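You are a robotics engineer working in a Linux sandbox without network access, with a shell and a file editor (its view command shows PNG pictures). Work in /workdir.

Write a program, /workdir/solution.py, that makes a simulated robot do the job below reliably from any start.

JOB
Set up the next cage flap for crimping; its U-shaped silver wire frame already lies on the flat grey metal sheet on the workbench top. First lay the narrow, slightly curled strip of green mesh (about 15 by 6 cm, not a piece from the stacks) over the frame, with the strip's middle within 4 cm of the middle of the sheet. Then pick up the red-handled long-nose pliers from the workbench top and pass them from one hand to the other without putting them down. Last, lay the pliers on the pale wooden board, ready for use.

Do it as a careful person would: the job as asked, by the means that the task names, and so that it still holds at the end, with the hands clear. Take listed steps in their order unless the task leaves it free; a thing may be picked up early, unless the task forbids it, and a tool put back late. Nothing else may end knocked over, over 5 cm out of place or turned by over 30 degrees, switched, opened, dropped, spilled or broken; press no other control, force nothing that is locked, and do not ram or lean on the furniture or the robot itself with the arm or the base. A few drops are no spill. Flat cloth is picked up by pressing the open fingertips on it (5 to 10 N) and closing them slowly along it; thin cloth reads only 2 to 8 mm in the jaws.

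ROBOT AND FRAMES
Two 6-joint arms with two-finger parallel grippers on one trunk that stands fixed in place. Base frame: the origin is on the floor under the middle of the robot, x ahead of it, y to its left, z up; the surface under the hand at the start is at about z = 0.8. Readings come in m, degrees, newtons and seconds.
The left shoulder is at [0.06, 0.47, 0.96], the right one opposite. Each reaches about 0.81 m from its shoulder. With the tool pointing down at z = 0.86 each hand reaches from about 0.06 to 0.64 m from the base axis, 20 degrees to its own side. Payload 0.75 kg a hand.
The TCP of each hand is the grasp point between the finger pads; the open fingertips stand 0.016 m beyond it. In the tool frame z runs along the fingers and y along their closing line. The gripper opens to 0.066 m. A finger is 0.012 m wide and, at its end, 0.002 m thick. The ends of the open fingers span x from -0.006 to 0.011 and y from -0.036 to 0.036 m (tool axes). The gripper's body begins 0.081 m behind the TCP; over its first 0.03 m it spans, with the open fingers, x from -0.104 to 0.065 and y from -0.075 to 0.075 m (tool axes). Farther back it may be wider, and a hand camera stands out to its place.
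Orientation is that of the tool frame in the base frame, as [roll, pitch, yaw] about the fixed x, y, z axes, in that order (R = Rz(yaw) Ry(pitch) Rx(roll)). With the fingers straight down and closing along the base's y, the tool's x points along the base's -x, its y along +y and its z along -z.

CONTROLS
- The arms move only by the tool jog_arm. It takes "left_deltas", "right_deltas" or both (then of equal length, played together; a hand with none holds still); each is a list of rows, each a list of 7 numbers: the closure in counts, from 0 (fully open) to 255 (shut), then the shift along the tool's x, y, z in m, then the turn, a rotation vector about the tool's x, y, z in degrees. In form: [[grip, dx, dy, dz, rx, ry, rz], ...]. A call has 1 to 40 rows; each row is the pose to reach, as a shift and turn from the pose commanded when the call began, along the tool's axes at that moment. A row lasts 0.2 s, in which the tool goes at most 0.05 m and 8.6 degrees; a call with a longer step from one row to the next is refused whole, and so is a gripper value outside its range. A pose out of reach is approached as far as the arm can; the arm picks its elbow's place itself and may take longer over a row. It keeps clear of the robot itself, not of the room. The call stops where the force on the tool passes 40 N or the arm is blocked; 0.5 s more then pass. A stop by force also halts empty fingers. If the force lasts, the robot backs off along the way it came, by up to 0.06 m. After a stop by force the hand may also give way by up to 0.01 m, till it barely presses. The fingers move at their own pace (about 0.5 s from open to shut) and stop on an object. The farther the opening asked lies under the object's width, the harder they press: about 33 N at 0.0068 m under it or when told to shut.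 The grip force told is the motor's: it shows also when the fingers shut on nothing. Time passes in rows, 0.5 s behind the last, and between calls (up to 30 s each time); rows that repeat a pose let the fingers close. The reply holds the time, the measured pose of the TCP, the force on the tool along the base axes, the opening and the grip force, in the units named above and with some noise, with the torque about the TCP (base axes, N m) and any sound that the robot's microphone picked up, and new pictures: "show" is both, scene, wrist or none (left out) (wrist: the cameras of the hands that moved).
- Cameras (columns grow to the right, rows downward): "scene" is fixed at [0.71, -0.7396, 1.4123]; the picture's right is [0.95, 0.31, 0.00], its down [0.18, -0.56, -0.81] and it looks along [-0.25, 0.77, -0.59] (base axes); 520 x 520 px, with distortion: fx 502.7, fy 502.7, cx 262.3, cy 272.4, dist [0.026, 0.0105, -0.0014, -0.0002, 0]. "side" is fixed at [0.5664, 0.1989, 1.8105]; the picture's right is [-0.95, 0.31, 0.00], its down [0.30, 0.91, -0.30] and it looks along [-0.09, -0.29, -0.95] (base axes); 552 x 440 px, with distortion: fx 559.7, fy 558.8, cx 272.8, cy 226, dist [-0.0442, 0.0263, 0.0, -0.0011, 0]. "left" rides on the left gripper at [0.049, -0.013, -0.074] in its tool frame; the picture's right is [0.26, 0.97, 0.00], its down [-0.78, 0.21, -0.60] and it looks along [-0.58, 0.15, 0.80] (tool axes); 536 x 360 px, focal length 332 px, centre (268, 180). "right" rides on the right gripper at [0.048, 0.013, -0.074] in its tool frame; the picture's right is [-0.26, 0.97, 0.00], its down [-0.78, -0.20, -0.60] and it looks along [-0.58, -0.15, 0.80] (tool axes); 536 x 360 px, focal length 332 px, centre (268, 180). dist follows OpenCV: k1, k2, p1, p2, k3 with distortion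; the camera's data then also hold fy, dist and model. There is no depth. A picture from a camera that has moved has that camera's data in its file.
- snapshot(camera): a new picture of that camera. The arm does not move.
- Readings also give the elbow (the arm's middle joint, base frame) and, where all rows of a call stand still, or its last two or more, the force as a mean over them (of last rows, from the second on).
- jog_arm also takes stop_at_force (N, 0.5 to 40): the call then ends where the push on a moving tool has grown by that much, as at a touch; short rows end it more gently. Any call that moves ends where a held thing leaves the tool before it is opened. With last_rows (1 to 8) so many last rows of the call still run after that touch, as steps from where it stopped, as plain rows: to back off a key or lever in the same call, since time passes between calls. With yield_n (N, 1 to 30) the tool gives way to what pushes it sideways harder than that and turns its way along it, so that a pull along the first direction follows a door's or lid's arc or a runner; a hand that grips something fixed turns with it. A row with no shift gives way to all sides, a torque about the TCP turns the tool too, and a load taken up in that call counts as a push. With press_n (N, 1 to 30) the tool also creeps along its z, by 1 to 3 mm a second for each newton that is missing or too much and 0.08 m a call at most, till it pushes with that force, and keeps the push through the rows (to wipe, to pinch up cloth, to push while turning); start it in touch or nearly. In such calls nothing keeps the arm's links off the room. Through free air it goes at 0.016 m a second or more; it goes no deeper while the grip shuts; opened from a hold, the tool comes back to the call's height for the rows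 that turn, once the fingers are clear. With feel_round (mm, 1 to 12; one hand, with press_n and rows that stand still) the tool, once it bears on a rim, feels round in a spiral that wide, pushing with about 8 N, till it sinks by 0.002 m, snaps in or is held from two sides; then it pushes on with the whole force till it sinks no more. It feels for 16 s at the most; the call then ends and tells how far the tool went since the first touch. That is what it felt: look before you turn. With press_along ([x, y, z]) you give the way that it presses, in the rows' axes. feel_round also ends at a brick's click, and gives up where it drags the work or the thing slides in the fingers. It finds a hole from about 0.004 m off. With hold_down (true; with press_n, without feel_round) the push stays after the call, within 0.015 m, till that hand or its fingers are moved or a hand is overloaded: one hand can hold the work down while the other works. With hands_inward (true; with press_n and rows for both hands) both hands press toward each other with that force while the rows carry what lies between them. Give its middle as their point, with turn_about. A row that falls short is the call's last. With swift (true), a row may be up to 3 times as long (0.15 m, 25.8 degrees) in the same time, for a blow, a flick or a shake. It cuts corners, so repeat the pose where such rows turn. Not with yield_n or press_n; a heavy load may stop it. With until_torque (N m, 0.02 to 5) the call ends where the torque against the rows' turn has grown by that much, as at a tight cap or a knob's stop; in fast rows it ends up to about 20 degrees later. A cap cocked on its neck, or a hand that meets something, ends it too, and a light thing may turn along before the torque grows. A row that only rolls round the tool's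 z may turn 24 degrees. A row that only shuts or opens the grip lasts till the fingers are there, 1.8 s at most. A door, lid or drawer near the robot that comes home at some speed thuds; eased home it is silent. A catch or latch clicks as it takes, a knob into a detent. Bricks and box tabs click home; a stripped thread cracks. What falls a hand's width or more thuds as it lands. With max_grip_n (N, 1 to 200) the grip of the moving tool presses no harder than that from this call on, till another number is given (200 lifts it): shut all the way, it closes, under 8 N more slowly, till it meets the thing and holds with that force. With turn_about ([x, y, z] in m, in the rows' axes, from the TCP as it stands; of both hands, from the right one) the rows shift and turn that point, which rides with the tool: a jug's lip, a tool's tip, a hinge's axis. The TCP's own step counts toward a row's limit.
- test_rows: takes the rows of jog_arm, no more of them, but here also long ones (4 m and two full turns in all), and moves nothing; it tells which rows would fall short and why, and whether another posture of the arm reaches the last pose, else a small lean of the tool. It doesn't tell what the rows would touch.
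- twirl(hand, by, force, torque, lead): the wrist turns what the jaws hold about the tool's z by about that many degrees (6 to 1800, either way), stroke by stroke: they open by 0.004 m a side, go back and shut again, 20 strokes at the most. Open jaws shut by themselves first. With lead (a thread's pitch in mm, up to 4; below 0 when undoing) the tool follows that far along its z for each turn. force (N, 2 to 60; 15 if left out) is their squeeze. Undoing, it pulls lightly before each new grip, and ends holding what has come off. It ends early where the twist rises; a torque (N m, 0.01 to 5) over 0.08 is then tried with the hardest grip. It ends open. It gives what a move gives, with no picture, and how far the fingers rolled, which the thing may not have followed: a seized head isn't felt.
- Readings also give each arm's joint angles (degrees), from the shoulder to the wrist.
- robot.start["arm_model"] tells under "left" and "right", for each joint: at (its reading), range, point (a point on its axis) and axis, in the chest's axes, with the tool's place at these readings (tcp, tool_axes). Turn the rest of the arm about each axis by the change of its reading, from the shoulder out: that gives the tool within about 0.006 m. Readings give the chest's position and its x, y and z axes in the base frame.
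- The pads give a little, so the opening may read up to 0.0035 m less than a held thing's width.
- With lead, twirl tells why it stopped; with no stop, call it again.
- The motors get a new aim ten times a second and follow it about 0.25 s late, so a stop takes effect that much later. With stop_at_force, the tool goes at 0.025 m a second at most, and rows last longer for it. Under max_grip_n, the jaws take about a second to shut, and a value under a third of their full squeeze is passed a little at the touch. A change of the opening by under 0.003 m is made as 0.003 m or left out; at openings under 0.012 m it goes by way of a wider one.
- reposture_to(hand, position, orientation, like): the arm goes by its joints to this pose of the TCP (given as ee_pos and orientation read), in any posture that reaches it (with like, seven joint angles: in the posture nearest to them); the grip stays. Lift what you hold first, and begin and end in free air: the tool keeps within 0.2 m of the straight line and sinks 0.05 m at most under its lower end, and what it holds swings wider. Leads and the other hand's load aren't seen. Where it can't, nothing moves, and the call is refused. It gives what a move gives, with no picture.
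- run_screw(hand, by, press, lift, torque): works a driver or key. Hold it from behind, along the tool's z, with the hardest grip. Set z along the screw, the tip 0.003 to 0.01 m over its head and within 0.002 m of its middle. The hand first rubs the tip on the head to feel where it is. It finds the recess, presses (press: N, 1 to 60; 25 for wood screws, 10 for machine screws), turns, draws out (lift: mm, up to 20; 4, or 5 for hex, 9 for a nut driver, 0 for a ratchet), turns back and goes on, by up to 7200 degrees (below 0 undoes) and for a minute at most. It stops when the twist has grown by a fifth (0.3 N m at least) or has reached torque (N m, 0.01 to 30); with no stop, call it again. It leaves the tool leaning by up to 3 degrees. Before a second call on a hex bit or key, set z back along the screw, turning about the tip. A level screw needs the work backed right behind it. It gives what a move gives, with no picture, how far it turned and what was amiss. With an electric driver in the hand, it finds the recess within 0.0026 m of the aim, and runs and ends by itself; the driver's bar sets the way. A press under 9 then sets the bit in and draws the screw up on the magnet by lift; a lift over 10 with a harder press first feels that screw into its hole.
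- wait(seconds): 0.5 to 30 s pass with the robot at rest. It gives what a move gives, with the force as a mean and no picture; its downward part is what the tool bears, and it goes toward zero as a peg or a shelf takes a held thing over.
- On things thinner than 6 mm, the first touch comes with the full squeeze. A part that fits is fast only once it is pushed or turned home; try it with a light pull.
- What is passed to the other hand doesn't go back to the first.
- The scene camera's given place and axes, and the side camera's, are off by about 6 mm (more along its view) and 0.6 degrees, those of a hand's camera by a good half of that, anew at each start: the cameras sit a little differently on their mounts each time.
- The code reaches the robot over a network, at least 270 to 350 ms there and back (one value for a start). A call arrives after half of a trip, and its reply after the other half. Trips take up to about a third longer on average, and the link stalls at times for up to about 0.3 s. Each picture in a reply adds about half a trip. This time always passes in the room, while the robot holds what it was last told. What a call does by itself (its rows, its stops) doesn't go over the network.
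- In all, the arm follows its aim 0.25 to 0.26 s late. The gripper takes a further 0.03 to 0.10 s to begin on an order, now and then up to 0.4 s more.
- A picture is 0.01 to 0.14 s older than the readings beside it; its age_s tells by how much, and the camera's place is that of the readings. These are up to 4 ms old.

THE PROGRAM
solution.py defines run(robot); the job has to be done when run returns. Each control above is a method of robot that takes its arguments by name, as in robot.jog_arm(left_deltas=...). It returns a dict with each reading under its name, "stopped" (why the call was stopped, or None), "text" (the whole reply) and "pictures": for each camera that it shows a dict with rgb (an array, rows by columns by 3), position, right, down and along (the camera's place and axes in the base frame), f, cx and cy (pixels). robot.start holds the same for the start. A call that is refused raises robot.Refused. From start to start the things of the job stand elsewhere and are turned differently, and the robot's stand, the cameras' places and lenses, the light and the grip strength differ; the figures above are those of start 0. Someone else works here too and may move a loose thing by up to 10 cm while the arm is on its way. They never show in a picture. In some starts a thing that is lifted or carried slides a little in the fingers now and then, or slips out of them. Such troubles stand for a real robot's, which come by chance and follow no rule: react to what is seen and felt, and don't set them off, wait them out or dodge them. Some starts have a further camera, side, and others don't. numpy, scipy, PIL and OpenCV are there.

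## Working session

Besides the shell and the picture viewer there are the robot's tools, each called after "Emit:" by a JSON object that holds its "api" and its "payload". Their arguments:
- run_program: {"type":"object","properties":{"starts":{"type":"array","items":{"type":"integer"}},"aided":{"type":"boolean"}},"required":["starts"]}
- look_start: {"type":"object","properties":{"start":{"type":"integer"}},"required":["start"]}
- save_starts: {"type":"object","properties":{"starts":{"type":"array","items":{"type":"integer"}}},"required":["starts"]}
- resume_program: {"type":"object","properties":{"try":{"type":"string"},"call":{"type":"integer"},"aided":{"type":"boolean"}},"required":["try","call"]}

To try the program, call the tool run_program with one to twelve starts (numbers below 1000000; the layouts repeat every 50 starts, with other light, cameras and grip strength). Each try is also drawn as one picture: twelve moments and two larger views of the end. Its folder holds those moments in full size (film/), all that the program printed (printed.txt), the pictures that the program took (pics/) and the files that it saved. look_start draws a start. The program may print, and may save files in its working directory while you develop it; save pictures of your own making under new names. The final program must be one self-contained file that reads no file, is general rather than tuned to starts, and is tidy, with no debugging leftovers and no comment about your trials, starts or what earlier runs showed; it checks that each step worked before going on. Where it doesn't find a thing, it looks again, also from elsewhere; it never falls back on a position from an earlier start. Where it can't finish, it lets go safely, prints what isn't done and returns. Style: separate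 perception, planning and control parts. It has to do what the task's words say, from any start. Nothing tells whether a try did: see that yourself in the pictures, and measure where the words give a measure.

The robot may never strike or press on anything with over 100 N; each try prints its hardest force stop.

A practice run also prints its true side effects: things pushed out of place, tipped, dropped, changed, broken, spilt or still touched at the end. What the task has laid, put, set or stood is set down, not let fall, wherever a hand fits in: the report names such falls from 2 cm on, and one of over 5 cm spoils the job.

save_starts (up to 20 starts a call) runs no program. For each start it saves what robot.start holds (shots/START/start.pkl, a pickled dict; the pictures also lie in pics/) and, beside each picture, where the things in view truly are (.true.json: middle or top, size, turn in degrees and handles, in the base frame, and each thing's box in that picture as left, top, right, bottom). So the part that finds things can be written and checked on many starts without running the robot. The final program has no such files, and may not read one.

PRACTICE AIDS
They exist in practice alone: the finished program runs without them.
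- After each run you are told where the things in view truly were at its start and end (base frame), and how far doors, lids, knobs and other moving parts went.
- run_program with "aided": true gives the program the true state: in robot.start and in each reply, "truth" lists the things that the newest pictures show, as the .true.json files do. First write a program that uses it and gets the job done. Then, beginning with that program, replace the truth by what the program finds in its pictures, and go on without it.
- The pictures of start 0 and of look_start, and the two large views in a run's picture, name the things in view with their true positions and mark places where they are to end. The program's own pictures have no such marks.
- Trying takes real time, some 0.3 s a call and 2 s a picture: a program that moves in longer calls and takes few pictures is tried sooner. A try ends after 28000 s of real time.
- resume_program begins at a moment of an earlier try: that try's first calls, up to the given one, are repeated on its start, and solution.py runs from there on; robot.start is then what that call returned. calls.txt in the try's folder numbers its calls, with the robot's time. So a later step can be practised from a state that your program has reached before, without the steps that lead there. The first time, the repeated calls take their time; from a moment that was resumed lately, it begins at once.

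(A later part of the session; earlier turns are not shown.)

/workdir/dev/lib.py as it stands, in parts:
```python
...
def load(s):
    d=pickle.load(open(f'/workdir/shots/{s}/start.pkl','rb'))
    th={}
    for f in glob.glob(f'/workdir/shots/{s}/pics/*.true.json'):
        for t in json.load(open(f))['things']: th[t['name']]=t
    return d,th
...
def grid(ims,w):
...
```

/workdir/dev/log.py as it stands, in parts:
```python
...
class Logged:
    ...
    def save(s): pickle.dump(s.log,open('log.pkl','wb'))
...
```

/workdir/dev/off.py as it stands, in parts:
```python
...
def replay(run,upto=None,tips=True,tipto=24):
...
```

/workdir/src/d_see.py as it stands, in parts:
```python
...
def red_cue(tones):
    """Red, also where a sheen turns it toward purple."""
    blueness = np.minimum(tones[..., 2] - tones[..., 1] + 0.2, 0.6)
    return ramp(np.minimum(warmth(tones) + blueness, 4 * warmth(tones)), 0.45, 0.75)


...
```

Emit:
{"api": "run_program", "payload": {"starts": [53,55,56,66,68,76]}}

```text
start 53: the program ran to its end; ended at 372 s after 196 calls; force stops 0; side effects: none; picture: runs/057_start53/film.png
truly, at the start (base frame, m): curled fifteen by six centimetre mesh panel middle [0.357, -0.042, 0.807], turned -129.0 degrees; zinc sheet middle [0.41, -0.23, 0.801], turned -90.0 degrees; long-nose pliers middle [0.586, 0.032, 0.807], turned -62.0 degrees; cage base board middle [0.353, 0.192, 0.807], turned 88.0 degrees; wire frame middle [0.451, -0.209, 0.803], turned -90.0 degrees; long-nose pliers handle middle [0.597, 0.061, 0.807], turned to 0.0 degrees (shut 0.0, open 30.0); bottle cap middle [0.589, -0.431, 0.995], turned -70.0 degrees; water bottle middle [0.589, -0.431, 0.899], turned -70.0 degrees; finished mesh flap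 middle [0.597, 0.294, 0.822], turned 138.0 degrees; finished mesh flap middle [0.596, 0.302, 0.829], turned 138.0 degrees; finished mesh flap middle [0.601, 0.296, 0.825], turned 137.0 degrees; finished mesh flap middle [0.602, 0.304, 0.836], turned 139.0 degrees; finished mesh flap middle [0.597, 0.306, 0.832], turned 134.0 degrees; finished mesh flap middle [0.594, 0.294, 0.812], turned 136.0 degrees; finished mesh flap middle [0.59, 0.3, 0.815], turned 135.0 degrees; mesh square middle [0.741, 0.133, 0.848], turned -90.0 degrees
truly, at the end (base frame, m): curled fifteen by six centimetre mesh panel middle [0.404, -0.218, 0.81], turned -180.0 degrees; zinc sheet middle [0.41, -0.23, 0.801], turned -90.0 degrees; long-nose pliers middle [0.332, 0.179, 0.822], turned -108.0 degrees; cage base board middle [0.353, 0.192, 0.807], turned 88.0 degrees; long-nose pliers handle middle [0.361, 0.191, 0.822], turned to 0.4 degrees (shut 0.0, open 30.0); wire frame middle [0.453, -0.207, 0.803], turned -90.0 degrees; bottle cap middle [0.589, -0.431, 0.995], turned -70.0 degrees; water bottle middle [0.589, -0.431, 0.899], turned -70.0 degrees
truly, parts that move: long-nose pliers handle turns from 0 (shut) to 30 (open) degrees: 0 at the start, 0 to 1.7 on the way, 0.4 at the end; row of wire tips turns from 0 (shut) to 120 (open) degrees: -0 at the start, -0 to -0 on the way, -0 at the end; row of wire tips turns from 0 (shut) to 120 (open) degrees: -0 at the start, -0 to -0 on the way, -0 at the end; row of wire ends turns from 0 (shut) to 100 (open) degrees: -0 at the start, -0 to -0 on the way, -0 at the end; row of wire ends turns from 0 (shut) to 100 (open) degrees: 0 at the start, 0 to 0 on the way, 0 at the end; row of wire tips turns from 0 (shut) to 120 (open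) degrees: -0 at the start, -0 to -0 on the way, -0 at the end; row of wire ends turns from 0 (shut) to 100 (open) degrees: -0 at the start, -0 to -0 on the way, -0 at the end; row of wire ends turns from 0 (shut) to 100 (open) degrees: -0 at the start, -0 to -0 on the way, -0 at the end
Trying again: injected drop of strip.
Trying again: the fingers did not get down beside the strip.
Trying again: injected drop of first.
Trying again: the pliers shifted in the left hand.
Trying again: injected drop of second.
Done: the strip lies over the frame, and the pliers changed hands and lie on the board.

start 55: the program ran to its end; ended at 372 s after 190 calls; force stops 0; side effects: none; picture: runs/057_start55/film.png
truly, at the start (base frame, m): curled fifteen by six centimetre mesh panel middle [0.353, -0.058, 0.807], turned -39.0 degrees; zinc sheet middle [0.41, -0.23, 0.801], turned -90.0 degrees; long-nose pliers middle [0.555, -0.028, 0.807], turned 76.0 degrees; cage base board middle [0.288, 0.152, 0.807], turned 82.0 degrees; bottle cap middle [0.589, -0.431, 0.995], turned -70.0 degrees; water bottle middle [0.589, -0.431, 0.899], turned -70.0 degrees; wire frame middle [0.451, -0.209, 0.803], turned -90.0 degrees; long-nose pliers handle middle [0.527, -0.042, 0.807], turned to 0.0 degrees (shut 0.0, open 30.0); pail lid middle [0.857, -0.247, 0.988], turned -78.0 degrees; paint pail middle [0.857, -0.247, 0.895], turned -78.0 degrees
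truly, at the end (base frame, m): curled fifteen by six centimetre mesh panel middle [0.401, -0.218, 0.81], turned 179.0 degrees; zinc sheet middle [0.41, -0.23, 0.801], turned -90.0 degrees; long-nose pliers middle [0.292, 0.151, 0.822], turned 83.0 degrees; cage base board middle [0.284, 0.153, 0.807], turned 82.0 degrees; wire frame middle [0.451, -0.209, 0.803], turned -90.0 degrees; long-nose pliers handle middle [0.263, 0.135, 0.822], turned to 4.2 degrees (shut 0.0, open 30.0); water bottle middle [0.589, -0.431, 0.899], turned -70.0 degrees
truly, parts that move: long-nose pliers handle turns from 0 (shut) to 30 (open) degrees: 0 at the start, 0 to 4.7 on the way, 4.2 at the end; row of wire tips turns from 0 (shut) to 120 (open) degrees: -0 at the start, -0 to -0 on the way, -0 at the end; row of wire tips turns from 0 (shut) to 120 (open) degrees: -0 at the start, -0 to -0 on the way, -0 at the end; row of wire tips turns from 0 (shut) to 120 (open) degrees: -0 at the start, -0 to -0 on the way, -0 at the end; row of wire tips turns from 0 (shut) to 120 (open) degrees: -0 at the start, -0 to -0 on the way, -0 at the end; row of wire tips turns from 0 (shut) to 120 (open) degrees: -0 at the start, -0 to -0 on the way, -0 at the end; row of wire tips turns from 0 (shut) to 120 (open) degrees: -0 at the start, -0 to -0 on the way, -0 at the end; row of wire tips turns from 0 (shut) to 120 (open) degrees: -0 at the start, -0 to -0 on the way, -0 at the end
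Trying again: injected drop of strip.
Trying again: injected drop of first.
Trying again: injected drop of second.
Done: the strip lies over the frame, and the pliers changed hands and lie on the board.

start 56: the program ran to its end; ended at 453 s after 216 calls; force stops 0; side effects: none; picture: runs/057_start56/film.png
truly, at the start (base frame, m): curled fifteen by six centimetre mesh panel middle [0.374, -0.018, 0.807], turned 147.0 degrees; zinc sheet middle [0.41, -0.18, 0.801], turned -90.0 degrees; long-nose pliers middle [0.568, 0.039, 0.807], turned 133.0 degrees; cage base board middle [0.359, 0.232, 0.807], turned -86.0 degrees; wire frame middle [0.451, -0.159, 0.803], turned -90.0 degrees; long-nose pliers handle middle [0.566, 0.008, 0.807], turned to 0.0 degrees (shut 0.0, open 30.0); bottle cap middle [0.589, -0.381, 0.995], turned -70.0 degrees; water bottle middle [0.589, -0.381, 0.899], turned -70.0 degrees
truly, at the end (base frame, m): curled fifteen by six centimetre mesh panel middle [0.406, -0.17, 0.81], turned 0.0 degrees; zinc sheet middle [0.41, -0.18, 0.801], turned -90.0 degrees; long-nose pliers middle [0.376, 0.131, 0.822], turned 80.0 degrees; cage base board middle [0.359, 0.232, 0.807], turned -86.0 degrees; bottle cap middle [0.589, -0.381, 0.995], turned -70.0 degrees; wire frame middle [0.451, -0.159, 0.803], turned -90.0 degrees; long-nose pliers handle middle [0.349, 0.115, 0.822], turned to 0.2 degrees (shut 0.0, open 30.0); water bottle middle [0.589, -0.381, 0.899], turned -70.0 degrees
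truly, parts that move: long-nose pliers handle turns from 0 (shut) to 30 (open) degrees: 0 at the start, 0 to 1 on the way, 0.2 at the end; row of wire ends turns from 0 (shut) to 100 (open) degrees: -0 at the start, -0 to -0 on the way, -0 at the end; row of wire tips turns from 0 (shut) to 120 (open) degrees: -0 at the start, -0 to -0 on the way, -0 at the end; row of wire tips turns from 0 (shut) to 120 (open) degrees: -0 at the start, -0 to -0 on the way, -0 at the end; row of wire tips turns from 0 (shut) to 120 (open) degrees: -0 at the start, -0 to -0 on the way, -0 at the end; row of wire tips turns from 0 (shut) to 120 (open) degrees: -0 at the start, -0 to -0 on the way, -0 at the end; row of wire tips turns from 0 (shut) to 120 (open) degrees: -0 at the start, -0 to -0 on the way, -0 at the end; row of wire tips turns from 0 (shut) to 120 (open) degrees: -0 at the start, -0 to -0 on the way, -0 at the end
Trying again: injected drop of strip.
Trying again: injected drop of first.
Trying again: injected drop of second.
Trying again: the pliers shifted in the right hand.
Trying again: the pliers shifted in the right hand.
Trying again: the pliers shifted in the right hand.
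Trying again: the pliers shifted in the right hand.
Not done: lay the pliers on the board. In the end the pliers shifted in the right hand.

start 66: the program ran to its end; ended at 331 s after 159 calls; force stops 0; side effects: none; picture: runs/057_start66/film.png
truly, at the start (base frame, m): curled fifteen by six centimetre mesh panel middle [0.382, -0.028, 0.807], turned 145.0 degrees; zinc sheet middle [0.46, -0.23, 0.801], turned -90.0 degrees; long-nose pliers middle [0.571, -0.008, 0.807], turned -135.0 degrees; cage base board middle [0.43, 0.15, 0.807], turned 0.0 degrees; wire frame middle [0.501, -0.209, 0.803], turned -90.0 degrees; long-nose pliers handle middle [0.603, -0.009, 0.807], turned to 0.0 degrees (shut 0.0, open 30.0); water bottle middle [0.639, -0.431, 0.899], turned -70.0 degrees
truly, at the end (base frame, m): curled fifteen by six centimetre mesh panel middle [0.453, -0.217, 0.81], turned -1.0 degrees; zinc sheet middle [0.46, -0.23, 0.801], turned -90.0 degrees; long-nose pliers middle [0.425, 0.136, 0.822], turned -3.0 degrees; cage base board middle [0.429, 0.147, 0.807], turned 0.0 degrees; wire frame middle [0.501, -0.209, 0.803], turned -90.0 degrees; long-nose pliers handle middle [0.405, 0.16, 0.822], turned to 0.1 degrees (shut 0.0, open 30.0)
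truly, parts that move: long-nose pliers handle turns from 0 (shut) to 30 (open) degrees: 0 at the start, 0 to 0.9 on the way, 0.1 at the end
Trying again: injected drop of strip.
Trying again: injected drop of first.
Trying again: injected drop of second.
Done: the strip lies over the frame, and the pliers changed hands and lie on the board.

start 68: the program ran to its end; ended at 369 s after 169 calls; force stops 0; side effects: long-nose pliers was let fall 3 cm into its place; picture: runs/057_start68/film.png
truly, at the start (base frame, m): curled fifteen by six centimetre mesh panel middle [0.385, -0.009, 0.807], turned -8.0 degrees; zinc sheet middle [0.46, -0.18, 0.801], turned -90.0 degrees; long-nose pliers middle [0.588, 0.042, 0.807], turned 81.0 degrees; cage base board middle [0.345, 0.26, 0.807], turned 96.0 degrees; wire frame middle [0.501, -0.159, 0.803], turned -90.0 degrees; long-nose pliers handle middle [0.561, 0.025, 0.807], turned to 0.0 degrees (shut 0.0, open 30.0)
truly, at the end (base frame, m): curled fifteen by six centimetre mesh panel middle [0.45, -0.17, 0.81], turned 179.0 degrees; zinc sheet middle [0.46, -0.18, 0.801], turned -90.0 degrees; long-nose pliers middle [0.36, 0.231, 0.822], turned 102.0 degrees; cage base board middle [0.345, 0.26, 0.807], turned 96.0 degrees; long-nose pliers handle middle [0.341, 0.206, 0.822], turned to -0.0 degrees (shut 0.0, open 30.0); wire frame middle [0.501, -0.159, 0.803], turned -90.0 degrees; bottle cap middle [0.639, -0.381, 0.995], turned -70.0 degrees; water bottle middle [0.639, -0.381, 0.899], turned -70.0 degrees
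truly, parts that move: long-nose pliers handle turns from 0 (shut) to 30 (open) degrees: 0 at the start, 0 to 0.9 on the way, -0 at the end; row of wire tips turns from 0 (shut) to 120 (open) degrees: -0 at the start, -0 to -0 on the way, -0 at the end; row of wire tips turns from 0 (shut) to 120 (open) degrees: -0 at the start, -0 to -0 on the way, -0 at the end
Trying again: injected drop of strip.
Trying again: injected drop of first.
Trying again: injected drop of second.
Done: the strip lies over the frame, and the pliers changed hands and lie on the board.

start 76: the program ran to its end; ended at 306 s after 137 calls; force stops 0; side effects: long-nose pliers was let fall 3 cm into its place; picture: runs/057_start76/film.png
truly, at the start (base frame, m): curled fifteen by six centimetre mesh panel middle [0.363, 0.023, 0.807], turned -76.0 degrees; zinc sheet middle [0.41, -0.18, 0.801], turned -90.0 degrees; long-nose pliers middle [0.523, 0.049, 0.807], turned 11.0 degrees; cage base board middle [0.309, 0.287, 0.807], turned -70.0 degrees; wire frame middle [0.451, -0.159, 0.803], turned -90.0 degrees; long-nose pliers handle middle [0.498, 0.068, 0.807], turned to 0.0 degrees (shut 0.0, open 30.0); bottle cap middle [0.589, -0.381, 0.995], turned -70.0 degrees; water bottle middle [0.589, -0.381, 0.899], turned -70.0 degrees
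truly, at the end (base frame, m): curled fifteen by six centimetre mesh panel middle [0.405, -0.17, 0.81], turned -180.0 degrees; zinc sheet middle [0.41, -0.18, 0.801], turned -90.0 degrees; long-nose pliers middle [0.354, 0.262, 0.822], turned 95.0 degrees; cage base board middle [0.309, 0.287, 0.807], turned -70.0 degrees; long-nose pliers handle middle [0.332, 0.24, 0.822], turned to -0.0 degrees (shut 0.0, open 30.0); bottle cap middle [0.589, -0.381, 0.995], turned -70.0 degrees; wire frame middle [0.451, -0.159, 0.803], turned -90.0 degrees; water bottle middle [0.589, -0.381, 0.899], turned -70.0 degrees
truly, parts that move: long-nose pliers handle turns from 0 (shut) to 30 (open) degrees: 0 at the start, 0 to 1.2 on the way, -0 at the end; row of wire ends turns from 0 (shut) to 100 (open) degrees: -0 at the start, -0 to -0 on the way, -0 at the end; row of wire tips turns from 0 (shut) to 120 (open) degrees: -0 at the start, -0 to -0 on the way, -0 at the end
Trying again: injected drop of strip.
Trying again: injected drop of first.
Trying again: injected drop of second.
Done: the strip lies over the frame, and the pliers changed hands and lie on the board.
```

```bash
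cd /workdir; awk '/INJECT second/{f=1} f' runs/057_start56/notes.txt | cut -c1-190 | head -90; cat dev/pics.py
```

```text
   ! INJECT second 0.56 (0.383,0.166,0.849 y77 t1) 0.0
126 squeeze 200 -> None w0.0 z859.2
128 trace [2] 0.008 -> None err [ 0.5 -0.1  0.4] dz -0.6 0.3 F [11.7, 15.5, -6.5] e74 p28
130 swing (0.240,-0.330,1.080 y180 t10) -> None err [ 1.9 -0.8 -5.2] dz 5.4 1.7 F [8.9, 8.0, 6.5] e95 p101
131 swing (0.273,0.084,0.936 y-113 t30) -> None err [ 5.  -0.5  5.2] dz -7.0 1.1 F [-5.7, -17.7, -1.0] e63 p46
132 search [1] . -> <(0.360,0.236,0.815 y93 t0) 0.7116> board_cue
132 search [1] . -> <(0.394,0.173,0.807 y79 t0) 0.7342> red_cue
132 measure_pliers [1] -> (0.378,0.159,0.822 y81 t0) 
132 pliers_are_laid -> False 
133 swing (0.330,0.051,0.916 y-118 t10) -> None err [0.7 0.5 0.2] dz -0.4 0.2 F [-12.6, -24.6, -3.6] e38 p77
134 search [1] . -> <(0.388,0.176,0.807 y78 t0) 0.7623> red_cue
134 measure_pliers [1] -> (0.377,0.160,0.822 y81 t0) 
134 choose_hand -> <Move 7.7 [r END t50 k0.0] None .> 
134 measure_pliers [1] -> (0.377,0.160,0.822 y81 t0) 
135 swing (0.351,0.030,0.899 y-96 t20) -> None err [ 2.2 -1.5  6.6] dz -6.9 0.5 F [13.4, 22.3, -0.4] e57 p58
136 measure_pliers [2] -> (0.377,0.159,0.822 y81 t0) 
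136 last_look [r END t50 k0.0] . -> Move 7.7 [r END t50 k0.0] None 
138 swing (0.384,0.072,0.874 y-96 t50) -> None err [ 0.6 -0.5  0.3] dz -0.6 0.7 F [2.2, 3.0, 5.1] e69 p29
139 trace [1] 0.005 -> None err [-0.  -1.1 -0.3] dz 0.2 0.3 F [-9.1, -14.6, 5.4] e67 p27
140 trace [1] 0.004 -> None err [-0.9  0.4 -0.6] dz 1.1 0.4 F [4.0, 3.3, 3.8] e68 p26
141 squeeze 200 -> None w10.5 z828.3
143 trace [1] 0.008 -> None err [5.4 1.2 2.9] dz -6.0 0.7 F [0.1, -1.6, -9.1] e67 p29
144 overlap 0.33
145 squeeze 200 -> None w10.5 z868.7
146 trace [1] 0.008 -> None err [1.3 0.2 0.7] dz -1.5 0.2 F [3.3, 3.1, 4.1] e68 p27
147 trace [1] 0.004 -> None err [0.4 1.2 0.6] dz -0.7 0.3 F [1.1, 0.2, 3.3] e68 p26
149 trace [2] 0.008 -> None err [-0.3 -0.5  0.5] dz -0.1 0.3 F [10.2, 15.2, -7.0] e75 p29
150 set_down r (0.375,0.158,0.822 y81 t0) -> None 
151 swing (0.240,-0.330,1.080 y180 t10) -> None err [ 4.  -0.2 -4.3] dz 4.9 1.8 F [9.4, 7.8, 5.6] e96 p101
152 swing (0.272,0.084,0.936 y-113 t30) -> None err [ 7.  -2.1  6.5] dz -9.2 1.4 F [-5.9, -18.2, -1.7] e64 p46
153 search [1] . -> <(0.360,0.236,0.815 y92 t0) 0.6852> board_cue
153 search [1] . -> <(0.394,0.173,0.807 y77 t0) 0.7265> red_cue
153 measure_pliers [1] -> (0.376,0.158,0.822 y81 t0) 
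153 pliers_are_laid -> False 
154 swing (0.328,0.050,0.916 y-118 t10) -> None err [0.6 1.6 0.7] dz -0.8 0.4 F [-12.9, -25.4, -5.1] e40 p76
155 search [1] . -> <(0.386,0.174,0.807 y79 t0) 0.7529> red_cue
155 measure_pliers [1] -> (0.375,0.159,0.822 y81 t0) 
155 choose_hand -> <Move 1.6 [r END t50 k0.0] None .> 
155 measure_pliers [1] -> (0.375,0.158,0.822 y81 t0) 
156 swing (0.350,0.044,0.910 y-96 t10) -> None err [-0.5 -0.4  0.2] dz -0.2 0.1 F [-15.9, -24.8, -4.7] e35 p79
157 measure_pliers [2] -> (0.375,0.158,0.822 y81 t0) 
157 last_look [r END t50 k0.0] . -> Move 1.6 [r END t50 k0.0] None 
159 swing (0.382,0.071,0.874 y-96 t50) -> None err [2.2 0.4 5.4] dz -5.1 0.9 F [13.0, 15.8, -6.6] e69 p29
160 trace [1] 0.005 -> None err [ 3.1 -0.1  0.5] dz -2.7 0.3 F [-9.5, -13.7, 5.3] e69 p27
161 trace [1] 0.004 -> None err [ 0.1 -0.2  0.7] dz -0.5 0.4 F [-9.6, -13.1, 6.3] e69 p25
162 squeeze 200 -> None w10.5 z827.4
164 trace [1] 0.008 -> None err [ 1.6 -0.5  0.3] dz -1.5 0.3 F [1.1, 0.5, -10.5] e68 p27
165 overlap 0.11
166 squeeze 200 -> None w10.5 z873.0
167 trace [1] 0.008 -> None err [2.8 0.9 1.3] dz -3.0 0.3 F [0.2, 0.4, 3.8] e68 p26
168 trace [1] 0.004 -> None err [1.8 0.9 0.3] dz -1.5 0.5 F [-10.6, -13.6, 4.7] e68 p26
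170 trace [2] 0.008 -> None err [-4.8 -1.  -2.3] dz 5.2 0.6 F [10.6, 16.0, -6.3] e75 p29
171 set_down r (0.376,0.159,0.822 y80 t0) -> None 
172 swing (0.240,-0.330,1.080 y180 t10) -> None err [ 3.8 -0.  -7.1] dz 7.7 2.0 F [8.7, 7.1, 5.6] e95 p102
173 swing (0.272,0.084,0.936 y-113 t30) -> None err [ 2.3 -2.   4.4] dz -5.0 0.6 F [-4.4, -15.3, 1.1] e63 p46
174 search [1] . -> <(0.360,0.234,0.815 y93 t0) 0.7089> board_cue
174 search [1] . -> <(0.392,0.170,0.807 y79 t0) 0.7312> red_cue
174 measure_pliers [1] -> (0.377,0.158,0.822 y80 t0) 
174 pliers_are_laid -> False 
175 swing (0.329,0.049,0.916 y-118 t10) -> None err [1.4 1.1 0.3] dz -0.5 0.4 F [-12.7, -24.6, -5.0] e39 p77
176 search [1] . -> <(0.386,0.175,0.807 y79 t0) 0.7308> red_cue
176 measure_pliers [1] -> (0.377,0.159,0.822 y81 t0) 
176 choose_hand -> <Move 1.6 [r END t50 k0.0] None .> 
176 measure_pliers [1] -> (0.376,0.159,0.822 y81 t0) 
177 swing (0.350,0.030,0.899 y-96 t20) -> None err [3.8 0.3 6.9] dz -7.8 0.7 F [13.4, 21.7, -1.7] e58 p58
178 measure_pliers [2] -> (0.376,0.157,0.822 y81 t0) 
178 last_look [r END t50 k0.0] . -> Move 1.6 [r END t50 k0.0] None 
180 swing (0.382,0.070,0.874 y-96 t50) -> None err [-1.3 -1.1 -0.2] dz 1.1 0.3 F [2.6, 3.4, 4.3] e70 p28
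181 trace [1] 0.005 -> None err [-0.3  0.7 -0.3] dz 0.4 0.2 F [-10.0, -14.1, 5.1] e69 p27
182 trace [1] 0.004 -> None err [-2.9  0.4  0.4] dz 2.0 0.5 F [-6.5, -9.6, 4.8] e68 p26
183 squeeze 200 -> None w10.5 z829.5
185 trace [1] 0.008 -> None err [ 5.6 -0.   3.3] dz -6.4 0.4 F [-1.0, -0.8, -9.7] e68 p28
186 overlap 0.19
187 squeeze 200 -> None w10.5 z869.8
188 trace [1] 0.008 -> None err [4.9 0.6 2.2] dz -5.2 0.6 F [-2.3, -2.2, 2.8] e68 p27
189 trace [1] 0.005 -> None err [ 4.6 -0.4  2.1] dz -4.9 0.3 F [12.2, 16.0, -10.4] e68 p27
190 trace [1] 0.005 -> None err [ 1.9 -0.   1. ] dz -2.1 0.4 F [1.1, -0.5, -9.2] e68 p27
191 trace [1] 0.004 -> None err [-3.8  1.  -1.8] dz 4.1 0.3 F [-7.0, -10.2, 4.0] e68 p26
193 trace [2] 0.008 -> None err [-7.9  0.  -2.2] dz 7.5 1.1 F [11.7, 15.5, -6.3] e74 p30
194 set_down r (0.375,0.159,0.822 y81 t0) -> None 
195 swing (0.240,-0.330,1.080 y180 t10) -> None err [ 6.7  0.1 -8.1] dz 9.1 2.2 F [9.6, 7.6, 5.6] e95 p102
196 swing (0.272,0.083,0.936 y-113 t30) -> None err [ 5.  -1.8  5.5] dz -7.2 1.0 F [-6.6, -17.3, -1.5] e64 p46
197 search [1] . -> <(0.360,0.236,0.815 y92 t0) 0.7079> board_cue
197 search [1] . -> <(0.392,0.172,0.807 y79 t0) 0.7313> red_cue
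197 measure_pliers [1] -> (0.377,0.159,0.822 y81 t0) 
197 pliers_are_laid -> False 
198 swing (0.329,0.050,0.916 y-118 t10) -> None err [0.1 0.6 1. ] dz -1.0 0.2 F [-13.5, -25.3, -4.6] e39 p76
199 search [1] . -> <(0.388,0.177,0.807 y78 t0) 0.7531> red_cue
199 measure_pliers [1] -> (0.376,0.160,0.822 y81 t0) 
199 choose_hand -> <Move 1.6 [r END t50 k0.0] None .> 
import sys,pickle,glob; sys.path.insert(0,'/workdir/dev'); import lib,cv2,numpy as np
ims=[]
for spec in sys.argv[2:]:
    run,calls=spec.split(':'); log=pickle.load(open(glob.glob(f'/workdir/runs/{run}')[0]+'/log.pkl','rb'))
    for i in eval('['+calls+']'):
        for c,p in log[i][2]['pictures'].items():
            im=p['rgb']; im=cv2.resize(im,(int(im.shape[1]*360/im.shape[0]),360)); cv2.putText(im,f'{run[-7:]} {i} {c}',(5,18),0,0.6,(255,255,0),2); ims.append(im)
lib.save('/workdir/m1.png',lib.grid(ims,int(sys.argv[1])))
```

View /workdir/runs/057_start56/film.png

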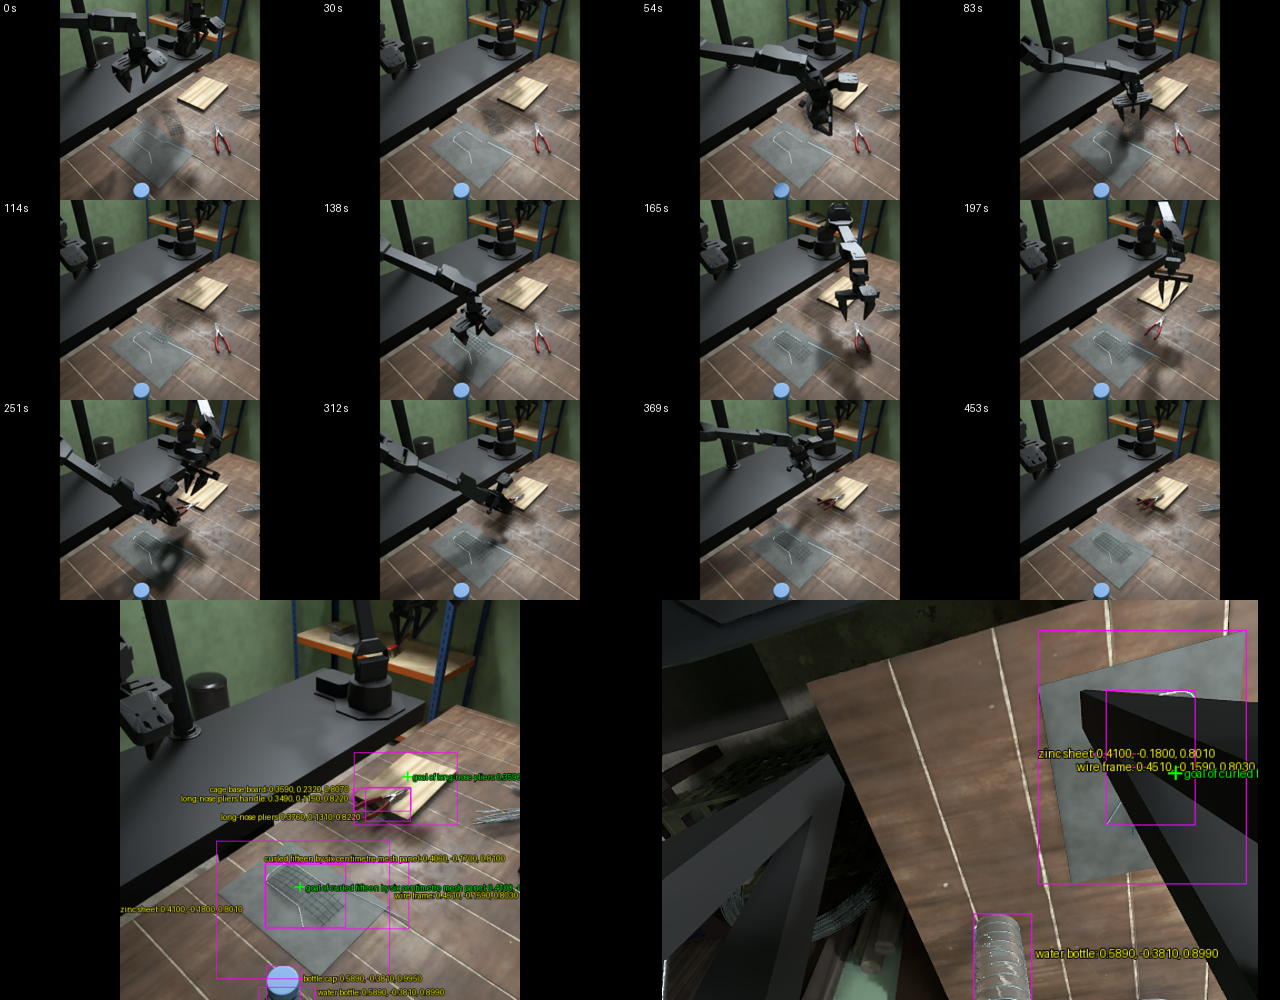

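```bash
cd /workdir; python3 dev/pics.py 2 057_start56:142,144,163,165; grep -n -B12 -A12 "overlap 0.[0-4]" runs/057_start53/notes.txt | cut -c1-170;  grep -B3 -A3 "overlap" runs/057_start56/notes.txt | cut -c1-170 | head -30
```

```text
108-112 choose_hand -> <Move 1.9 [l END t44 k0.0] None .> 
109-112 measure_pliers [1] -> (0.400,-0.041,0.807 y-103 t0) 
110-113 swing (0.408,0.061,0.908 y80 t0) -> None err [-0.4  0.9  1.6] dz -1.6 0.5 F [-18.7, 21.4, -3.7] e46 p81
111-114 measure_pliers [2] -> (0.400,-0.041,0.807 y-104 t0) 
112-114 last_look [l END t44 k0.0] . -> Move 1.9 [l END t44 k0.0] None 
113-116 swing (0.399,0.045,0.861 y79 t44) -> None err [ 5.7 -0.3  5.3] dz -7.7 1.1 F [17.4, -12.9, -5.7] e78 p47
114-117 trace [1] 0.005 -> None err [ 2.3 -1.9  0.6] dz -2.1 0.3 F [-2.5, 3.4, 4.8] e78 p45
115-118 trace [1] 0.005 -> None err [-0.2 -1.8  1.5] dz -1.0 0.4 F [-12.8, 11.3, 5.1] e78 p45
116-119 trace [1] 0.005 -> None err [-0.2 -0.1  0.3] dz -0.0 0.2 F [-14.2, 11.8, 3.7] e78 p45
117-120 trace [1] 0.004 -> None err [-2.4  1.9 -1.8] dz 3.0 0.4 F [-10.5, 9.2, 6.2] e78 p44
118-121 squeeze 200 -> None w10.8 z816.4
119-123 trace [1] 0.008 -> None err [ 3.9 -1.6  1.8] dz -4.0 0.6 F [-1.9, 0.6, -10.5] e77 p47
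120:124 overlap 0.34
121-125 squeeze 200 -> None w10.5 z859.1
122-126 trace [1] 0.008 -> None err [-1.  -0.2 -0.2] dz 0.8 0.2 F [3.7, -2.6, 4.9] e78 p45
123-127 trace [1] 0.004 -> None err [-1.   0.7 -0.7] dz 1.3 0.3 F [1.1, -1.3, 6.4] e78 p44
124-129 trace [2] 0.008 -> None err [-1.4  0.9  0.6] dz 0.5 0.6 F [15.5, -13.2, -6.8] e80 p50
125-130 set_down l (0.401,-0.040,0.807 y-104 t0) -> None 
126-131 trace [2] 0.008 -> None err [ 0.2 -1.   0.6] dz -0.5 0.2 F [-2.2, -0.1, -10.8] e79 p58
127-132 swing (0.220,0.380,1.080 y180 t10) -> None err [ 3.7  0.4 -4.4] dz 5.0 1.6 F [9.3, -6.0, 7.3] e101 p103
128-133 swing (0.376,0.046,0.915 y128 t0) -> None err [1.3 0.2 4.2] dz -4.2 0.5 F [-15.1, 20.4, -2.3] e49 p81
129-134 search [1] . -> <(0.400,-0.040,0.807 y-105 t0) 0.906> red_cue
130-134 measure_pliers [1] -> (0.400,-0.039,0.807 y-104 t0) 
131-134 choose_hand -> <Move 1.9 [l END t44 k0.0] None .> 
132-134 measure_pliers [1] -> (0.400,-0.039,0.807 y-104 t0) 
81 trace [1] 0.004 -> None err [-3.  -0.2 -2.5] dz 3.8 0.5 F [7.2, -6.4, 11.1] e48 p27
82 squeeze 200 -> None w10.3 z817.7
84 trace [1] 0.008 -> None err [ 4.8 -0.3  2.7] dz -5.1 0.6 F [0.7, -1.5, -10.6] e48 p32
85 overlap 0.80
85 meeting [l NECK t38 k0.0] [r END t50 k0.0] -> (0.400,0.050,0.856 y76 t0) 
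86 swing (0.484,0.020,0.863 y117 t38) . -> None err [2.9 0.6 1.2] dz -2.7 0.5 F [18.6, -16.2, -5.8] e67 p27
88 squeeze 200 -> None w0.0 z863.8
--
102 trace [1] 0.004 -> None err [-2.8  1.5 -2.9] dz 4.0 0.7 F [-3.0, 3.2, 8.0] e69 p23
103 squeeze 200 -> None w10.3 z817.9
105 trace [1] 0.008 -> None err [ 4.8 -2.   2.7] dz -5.1 0.6 F [-0.5, 0.3, -10.3] e68 p27
106 overlap 0.91
106 meeting [l NECK t38 k0.0] [r END t50 k0.0] -> (0.400,0.050,0.856 y76 t0) 
107 swing (0.403,0.008,0.868 y90 t38) . -> None err [1.1 1.2 0.8] dz -1.3 0.4 F [13.8, -12.6, -7.9] e73 p38
108 swing (0.306,-0.040,0.981 y-148 t10) -> None err [ 0.9 -2.3  5. ] dz -5.1 0.8 F [-8.1, -15.7, -4.7] e64 p75
--
114 trace [1] 0.004 -> None err [ 0.5 -0.8  0.2] dz -0.5 0.4 F [-9.5, -11.5, 4.0] e91 p29
115 squeeze 200 -> None w10.5 z869.4
118 trace [2] 0.008 -> None err [ 0.2 -1.9 -2.6] dz 1.9 0.3 F [-0.6, -1.0, -9.2] e74 p46
120 overlap 0.65
121 swing (0.220,0.380,1.080 y180 t10) -> None err [ 5.2  1.3 -5.8] dz 6.6 2.2 F [9.8, -5.8, 5.4] e101 p101
122 swing (0.388,0.087,0.865 y-100 t51) . -> None err [5.6 1.7 1.6] dz -5.4 1.0 F [-10.6, -15.7, 3.1] e68 p24
124 squeeze 200 -> None w0.0 z859.4
--
140 trace [1] 0.004 -> None err [-0.9  0.4 -0.6] dz 1.1 0.4 F [4.0, 3.3, 3.8] e68 p26
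141 squeeze 200 -> None w10.5 z828.3
143 trace [1] 0.008 -> None err [5.4 1.2 2.9] dz -6.0 0.7 F [0.1, -1.6, -9.1] e67 p29
144 overlap 0.33
145 squeeze 200 -> None w10.5 z868.7
146 trace [1] 0.008 -> None err [1.3 0.2 0.7] dz -1.5 0.2 F [3.3, 3.1, 4.1] e68 p27
```

View /workdir/m1.png

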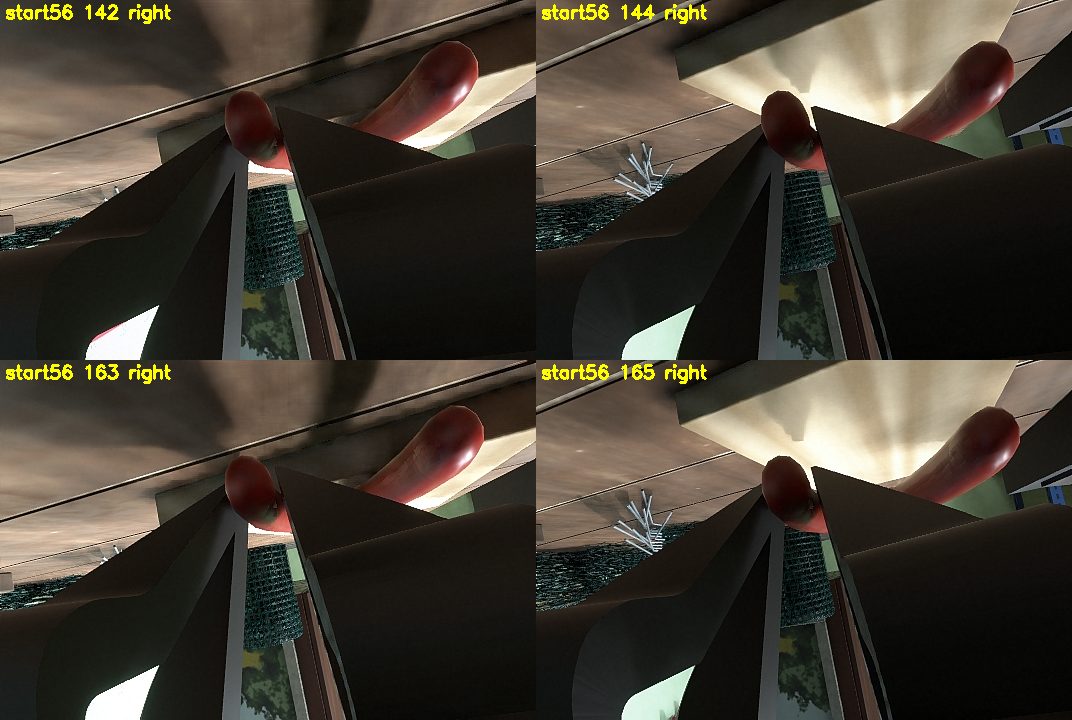

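```bash
cd /workdir; cat dev/off.py; cat dev/lib.py | head -40; ls runs | tail -75 | tr '\n' ' '; cat dev/an40.py
```

```text
import pickle,sys,time,glob,json
sys.path.insert(0,'/workdir/dev'); import lib
exec(''.join(open(f).read() for f in sorted(glob.glob('/workdir/src/[a-e]_*.py'))))
np.set_printoptions(suppress=True,linewidth=200,precision=1)
def replay(run,upto=None,tips=True,tipto=24):
    run=glob.glob(f'/workdir/runs/{run}')[0]
    log=pickle.load(open(f'{run}/log.pkl','rb'));st=log[0][2]
    M={h:ArmModel(st,h) for h in HANDS};C=Calibration(st,M);last=st;sh=[]
    for i,(n,kw,r) in enumerate(log):
        if 'left_ee_pos' in r: last=r
        q={h:(M[h].from_readings(last[h+'_joint angles'],last[h+'_ee_pos']),last[h+'_width']) for h in HANDS}
        for c,p in r['pictures'].items():
            if c in HANDS and (upto is None or i<=upto): C.learn(c,q[c][0],p)
            sh.append((i,c,p,q))
    if tips:
        for h in HANDS: C.learn_tips(h,[p for i,c,p,q in sh if c==h and i<=tipto])
    fx={}
    V=[]
    for i,c,p,q in sh:
        if c in HANDS:
            o=[h for h in HANDS if h!=c][0]
            v=Sight(p,C.camera(c,q[c][0])[0],fingers(C.tool(c,q[c][0]),q[c][1])+arm_parts(C,o,*q[o])); v.tool=C.tool(c,q[c][0])
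        else:
            if c not in fx: fx[c]=C.fixed_view(p).pose
            v=Sight(p,fx[c],sum((arm_parts(C,h,*q[h]) for h in HANDS),[]))
        v.i,v.cam,v.truth=i,c,{t['name']:t for t in log[i][2].get('truth',[])};V.append(v)
    s=int(run.split('start')[1])%50
    th=lib.load(s)[1] if s<40 else {}
    return log,C,V,th
STRIP_NAME='curled fifteen by six centimetre mesh panel'
def true_pliers(th):
    t=th['long-nose pliers']; P=flat_pose(*t['centre'],t['yaw']); return flat_pose(*P.apply([0.024,0.0097,0]),t['yaw'])
import json,glob,pickle,numpy as np,cv2
def load(s):
    d=pickle.load(open(f'/workdir/shots/{s}/start.pkl','rb'))
    th={}
    for f in glob.glob(f'/workdir/shots/{s}/pics/*.true.json'):
        for t in json.load(open(f))['things']: th[t['name']]=t
    return d,th
def K(p): return np.array([[p['f'],0,p['cx']],[0,p.get('fy',p['f']),p['cy']],[0,0,1.]])
def Rc(p):
    M=np.array([p['right'],p['down'],p['along']],float).T
    u,_,v=np.linalg.svd(M); return u@v
def proj(p,X):
    X=np.asarray(X,float).reshape(-1,3)
    c=(X-np.array(p['position']))@Rc(p)
    return cv2.projectPoints(c,np.zeros(3),np.zeros(3),K(p),np.array(p.get('dist',np.zeros(5)),float))[0].reshape(-1,2)
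def rect(t,z=None,n=1):
    a=np.radians(t['yaw']);u=np.array([np.cos(a),np.sin(a),0]);v=np.array([-np.sin(a),np.cos(a),0])
    c=np.array(t['centre'],float); c[2]=t['foot_top_z'][1] if z is None else z
    P=[c+u*i*t['size'][0]/2+v*j*t['size'][1]/2 for i,j in((1,1),(1,-1),(-1,-1),(-1,1))]
    return np.array([P[i]+(P[(i+1)%4]-P[i])*k/n for i in range(4) for k in range(n)])
def ortho(p,x0,x1,y0,y1,res,z=0.8):
    xs=np.arange(x1,x0,-res);ys=np.arange(y1,y0,-res)
    X,Y=np.meshgrid(xs,ys,indexing='ij')
    uv=proj(p,np.stack([X,Y,np.full_like(X,z)],-1)).reshape(X.shape+(2,)).astype(np.float32)
    return cv2.remap(p['rgb'],uv[...,0],uv[...,1],cv2.INTER_CUBIC)
def save(n,im): cv2.imwrite(n,np.ascontiguousarray(im[...,::-1]) if im.ndim==3 else im)
def grid(ims,w):
    h=max(i.shape[0] for i in ims);W=max(i.shape[1] for i in ims)
    o=[]
    for i in ims:
        if i.ndim==2: i=np.dstack([i]*3)
        c=np.zeros((h,W,3),np.uint8);c[:i.shape[0],:i.shape[1]]=i;o.append(c)
    while len(o)%w: o.append(np.zeros_like(o[0]))
    return np.vstack([np.hstack(o[i:i+w]) for i in range(0,len(o),w)])
035_start13 035_start22 035_start39 035_start9 036_start15 037_start15 037_start28 038_start23 038_start30 039_start11 039_start17 039_start22 039_start36 040_start11 040_start17 040_start22 040_start36 041_start23 042_start36 043_start36 044_start36 045_start11 045_start36 045_start61 045_start86 046_start23 046_start28 046_start30 047_start61 047_start67 047_start72 047_start86 048_start12 048_start14 048_start18 048_start19 048_start2 048_start4 048_start7 048_start8 049_start7 050_start7 051_start7 052_start7 052_start8 053_start22 053_start8 054_start22 054_start8 055_start10 055_start15 055_start20 055_start21 055_start22 055_start23 055_start24 055_start25 055_start7 055_start8 056_start26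 056_start27 056_start28 056_start29 056_start30 056_start31 056_start32 056_start33 056_start34 056_start35 057_start53 057_start55 057_start56 057_start66 057_start68 057_start76 exec(open('/workdir/dev/off.py').read())
def overlap(before, after, pliers):
    around = (handle_balls()[0][:, None] + 0.012 * CUBE).reshape(-1, 3)
    near = cv2.fillConvexPoly(np.zeros_like(before.clear), cv2.convexHull(before.project(pliers.apply(around)).astype(np.int32)), 1)
    one, other = ((red_cue(sight.tones) > 0.5) & (near > 0) for sight in (before, after))
    return (one & other).sum() / max((one | other).sum(), 1), one,other,near
out=pickle.load(open('/tmp/passes.pkl','rb')); rows=[]; ims=[]
for d,l,vs in out:
    for v in vs: v.tones=v.tones.astype(np.float32)
    far,mid,near,shut,after=vs
    g=Grip('left',END if 'NECK' in l else NECK,44)
    o,a,b,n=overlap(shut,after,shut.tool.shifted(0.003*UP)@g.hold.inverse())
    t=[v.truth[0]['tilt'] if v.truth else -1 for v in (near,shut,after)]
    rows.append((t[2]-t[1],f"{'E' if 'NECK' in l else 'N'}{t[2]-t[1]}:{o:.2f}"))
    if len(rows)%4==0: ims.append(np.dstack([a*255,b*255,n*60]).astype(np.uint8)[::2,::2])
print(*[r[1] for r in sorted(rows)])
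lib.save('/workdir/m1.png',lib.grid(ims,5))
```

```bash
cd /workdir; ls -la /tmp/passes.pkl; df -h /workdir /tmp | cat; du -sh runs; cat > dev/an41.py <<'E'
exec(open('/workdir/dev/off.py').read())
import re,os
# collect before/after pairs of the level check
pairs=[]
for d in sorted(glob.glob('/workdir/runs/05[4-9]*')+glob.glob('/workdir/runs/06*')):
    if not os.path.exists(d+'/notes.txt'): continue
    ov=[(int(l.split()[0]),float(l.split()[2])) for l in open(d+'/notes.txt') if ' overlap ' in l]
    if not ov: continue
    log=pickle.load(open(d+'/log.pkl','rb'))
    for i,o in ov:
        cam=list(log[i][2]['pictures'])[0]
        j=max(k for k in range(i) if cam in log[k][2]['pictures'])
        pairs.append((d.split('/')[-1],j,i,cam,o,log[j][2]['pictures'][cam]['rgb'],log[i][2]['pictures'][cam]['rgb']))
pickle.dump(pairs,open('/tmp/pairs.pkl','wb')); print(len(pairs),sorted(p[4] for p in pairs))
E
python3 dev/an41.py; cat > dev/an42.py <<'E'
exec(open('/workdir/dev/off.py').read())
log,C,V,th=replay('057_start56',upto=30)
ims=[]
for v in V:
    if v.cam=='right':
        raw=np.log(cv2.GaussianBlur(v.rgb.astype(np.float32),(0,0),0.6)+8)
        print(v.i,np.round((v.tones-raw)[0,0],2).tolist(),end=' | ')
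    if v.i in (142,144,163,165): ims.append(np.dstack([red_cue(v.tones)*255]*3).astype(np.uint8))
lib.save('/workdir/m1.png',lib.grid(ims,2))
E
python3 dev/an42.py
```

```text
-rw-r--r-- 1 agent agent 476779976 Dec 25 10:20 /tmp/passes.pkl
Filesystem      Size  Used Avail Use% Mounted on
/dev/vda        252G  7.0G   75G   9% /
/dev/vda        252G  7.0G   75G   9% /
5.0G	runs
67 [0.11, 0.19, 0.25, 0.33, 0.34, 0.51, 0.63, 0.64, 0.65, 0.71, 0.73, 0.76, 0.77, 0.78, 0.78, 0.78, 0.78, 0.79, 0.8, 0.8, 0.8, 0.8, 0.8, 0.82, 0.82, 0.83, 0.84, 0.84, 0.84, 0.84, 0.84, 0.85, 0.85, 0.85, 0.86, 0.86, 0.86, 0.86, 0.86, 0.87, 0.87, 0.87, 0.88, 0.88, 0.88, 0.89, 0.89, 0.89, 0.89, 0.89, 0.89, 0.9, 0.9, 0.91, 0.91, 0.91, 0.91, 0.92, 0.92, 0.92, 0.94, 0.94, 0.94, 0.95, 0.95, 0.95, 0.97]
0 [-4.510000228881836, -4.570000171661377, -4.610000133514404] | 2 [-4.559999942779541, -4.619999885559082, -4.659999847412109] | 17 [-4.679999828338623, -4.730000019073486, -4.760000228881836] | 19 [-4.599999904632568, -4.659999847412109, -4.710000038146973] | 21 [-4.449999809265137, -4.5, -4.519999980926514] | 23 [-4.539999961853027, -4.610000133514404, -4.659999847412109] | 25 [-4.489999771118164, -4.550000190734863, -4.590000152587891] | 29 [-4.659999847412109, -4.730000019073486, -4.769999980926514] | 31 [-4.739999771118164, -4.800000190734863, -4.840000152587891] | 33 [-4.489999771118164, -4.559999942779541, -4.619999885559082] | 36 [-4.360000133514404, -4.440000057220459, -4.489999771118164] | 50 [-4.659999847412109, -4.71999979019165, -4.760000228881836] | 52 [-4.46999979019165, -4.550000190734863, -4.599999904632568] | 56 [-4.420000076293945, -4.489999771118164, -4.53000020980835] | 63 [-4.579999923706055, -4.650000095367432, -4.679999828338623] | 70 [-4.650000095367432, -4.71999979019165, -4.760000228881836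] | 72 [-4.670000076293945, -4.730000019073486, -4.769999980926514] | 109 [-4.670000076293945, -4.739999771118164, -4.769999980926514] | 111 [-4.71999979019165, -4.800000190734863, -4.849999904632568] | 116 [-3.940000057220459, -3.680000066757202, -3.740000009536743] | 120 [-4.010000228881836, -3.799999952316284, -3.859999895095825] | 132 [-4.699999809265137, -4.769999980926514, -4.809999942779541] | 134 [-4.670000076293945, -4.739999771118164, -4.78000020980835] | 136 [-4.659999847412109, -4.730000019073486, -4.769999980926514] | 142 [-4.190000057220459, -4.0, -4.090000152587891] | 144 [-4.659999847412109, -4.75, -4.800000190734863] | 153 [-4.670000076293945, -4.739999771118164, -4.78000020980835] | 155 [-4.659999847412109, -4.71999979019165, -4.760000228881836] | 157 [-4.710000038146973, -4.769999980926514, -4.809999942779541] | 163 [-4.420000076293945, -4.349999904632568, -4.480000019073486] | 165 [-4.690000057220459, -4.769999980926514, -4.820000171661377] | 174 [-4.670000076293945, -4.739999771118164, -4.789999961853027] | 176 [-4.679999828338623, -4.739999771118164, -4.78000020980835] | 178 [-4.670000076293945, -4.730000019073486, -4.78000020980835] | 184 [-4.150000095367432, -3.940000057220459, -4.070000171661377] | 186 [-4.659999847412109, -4.739999771118164, -4.789999961853027] | 197 [-4.679999828338623, -4.760000228881836, -4.800000190734863] | 199 [-4.599999904632568, -4.659999847412109, -4.699999809265137] | 201 [-4.579999923706055, -4.639999866485596, -4.690000057220459] | 207 [-4.119999885559082, -3.9600000381469727, -4.010000228881836] | 209 [-4.679999828338623, -4.769999980926514, -4.820000171661377] | 
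```

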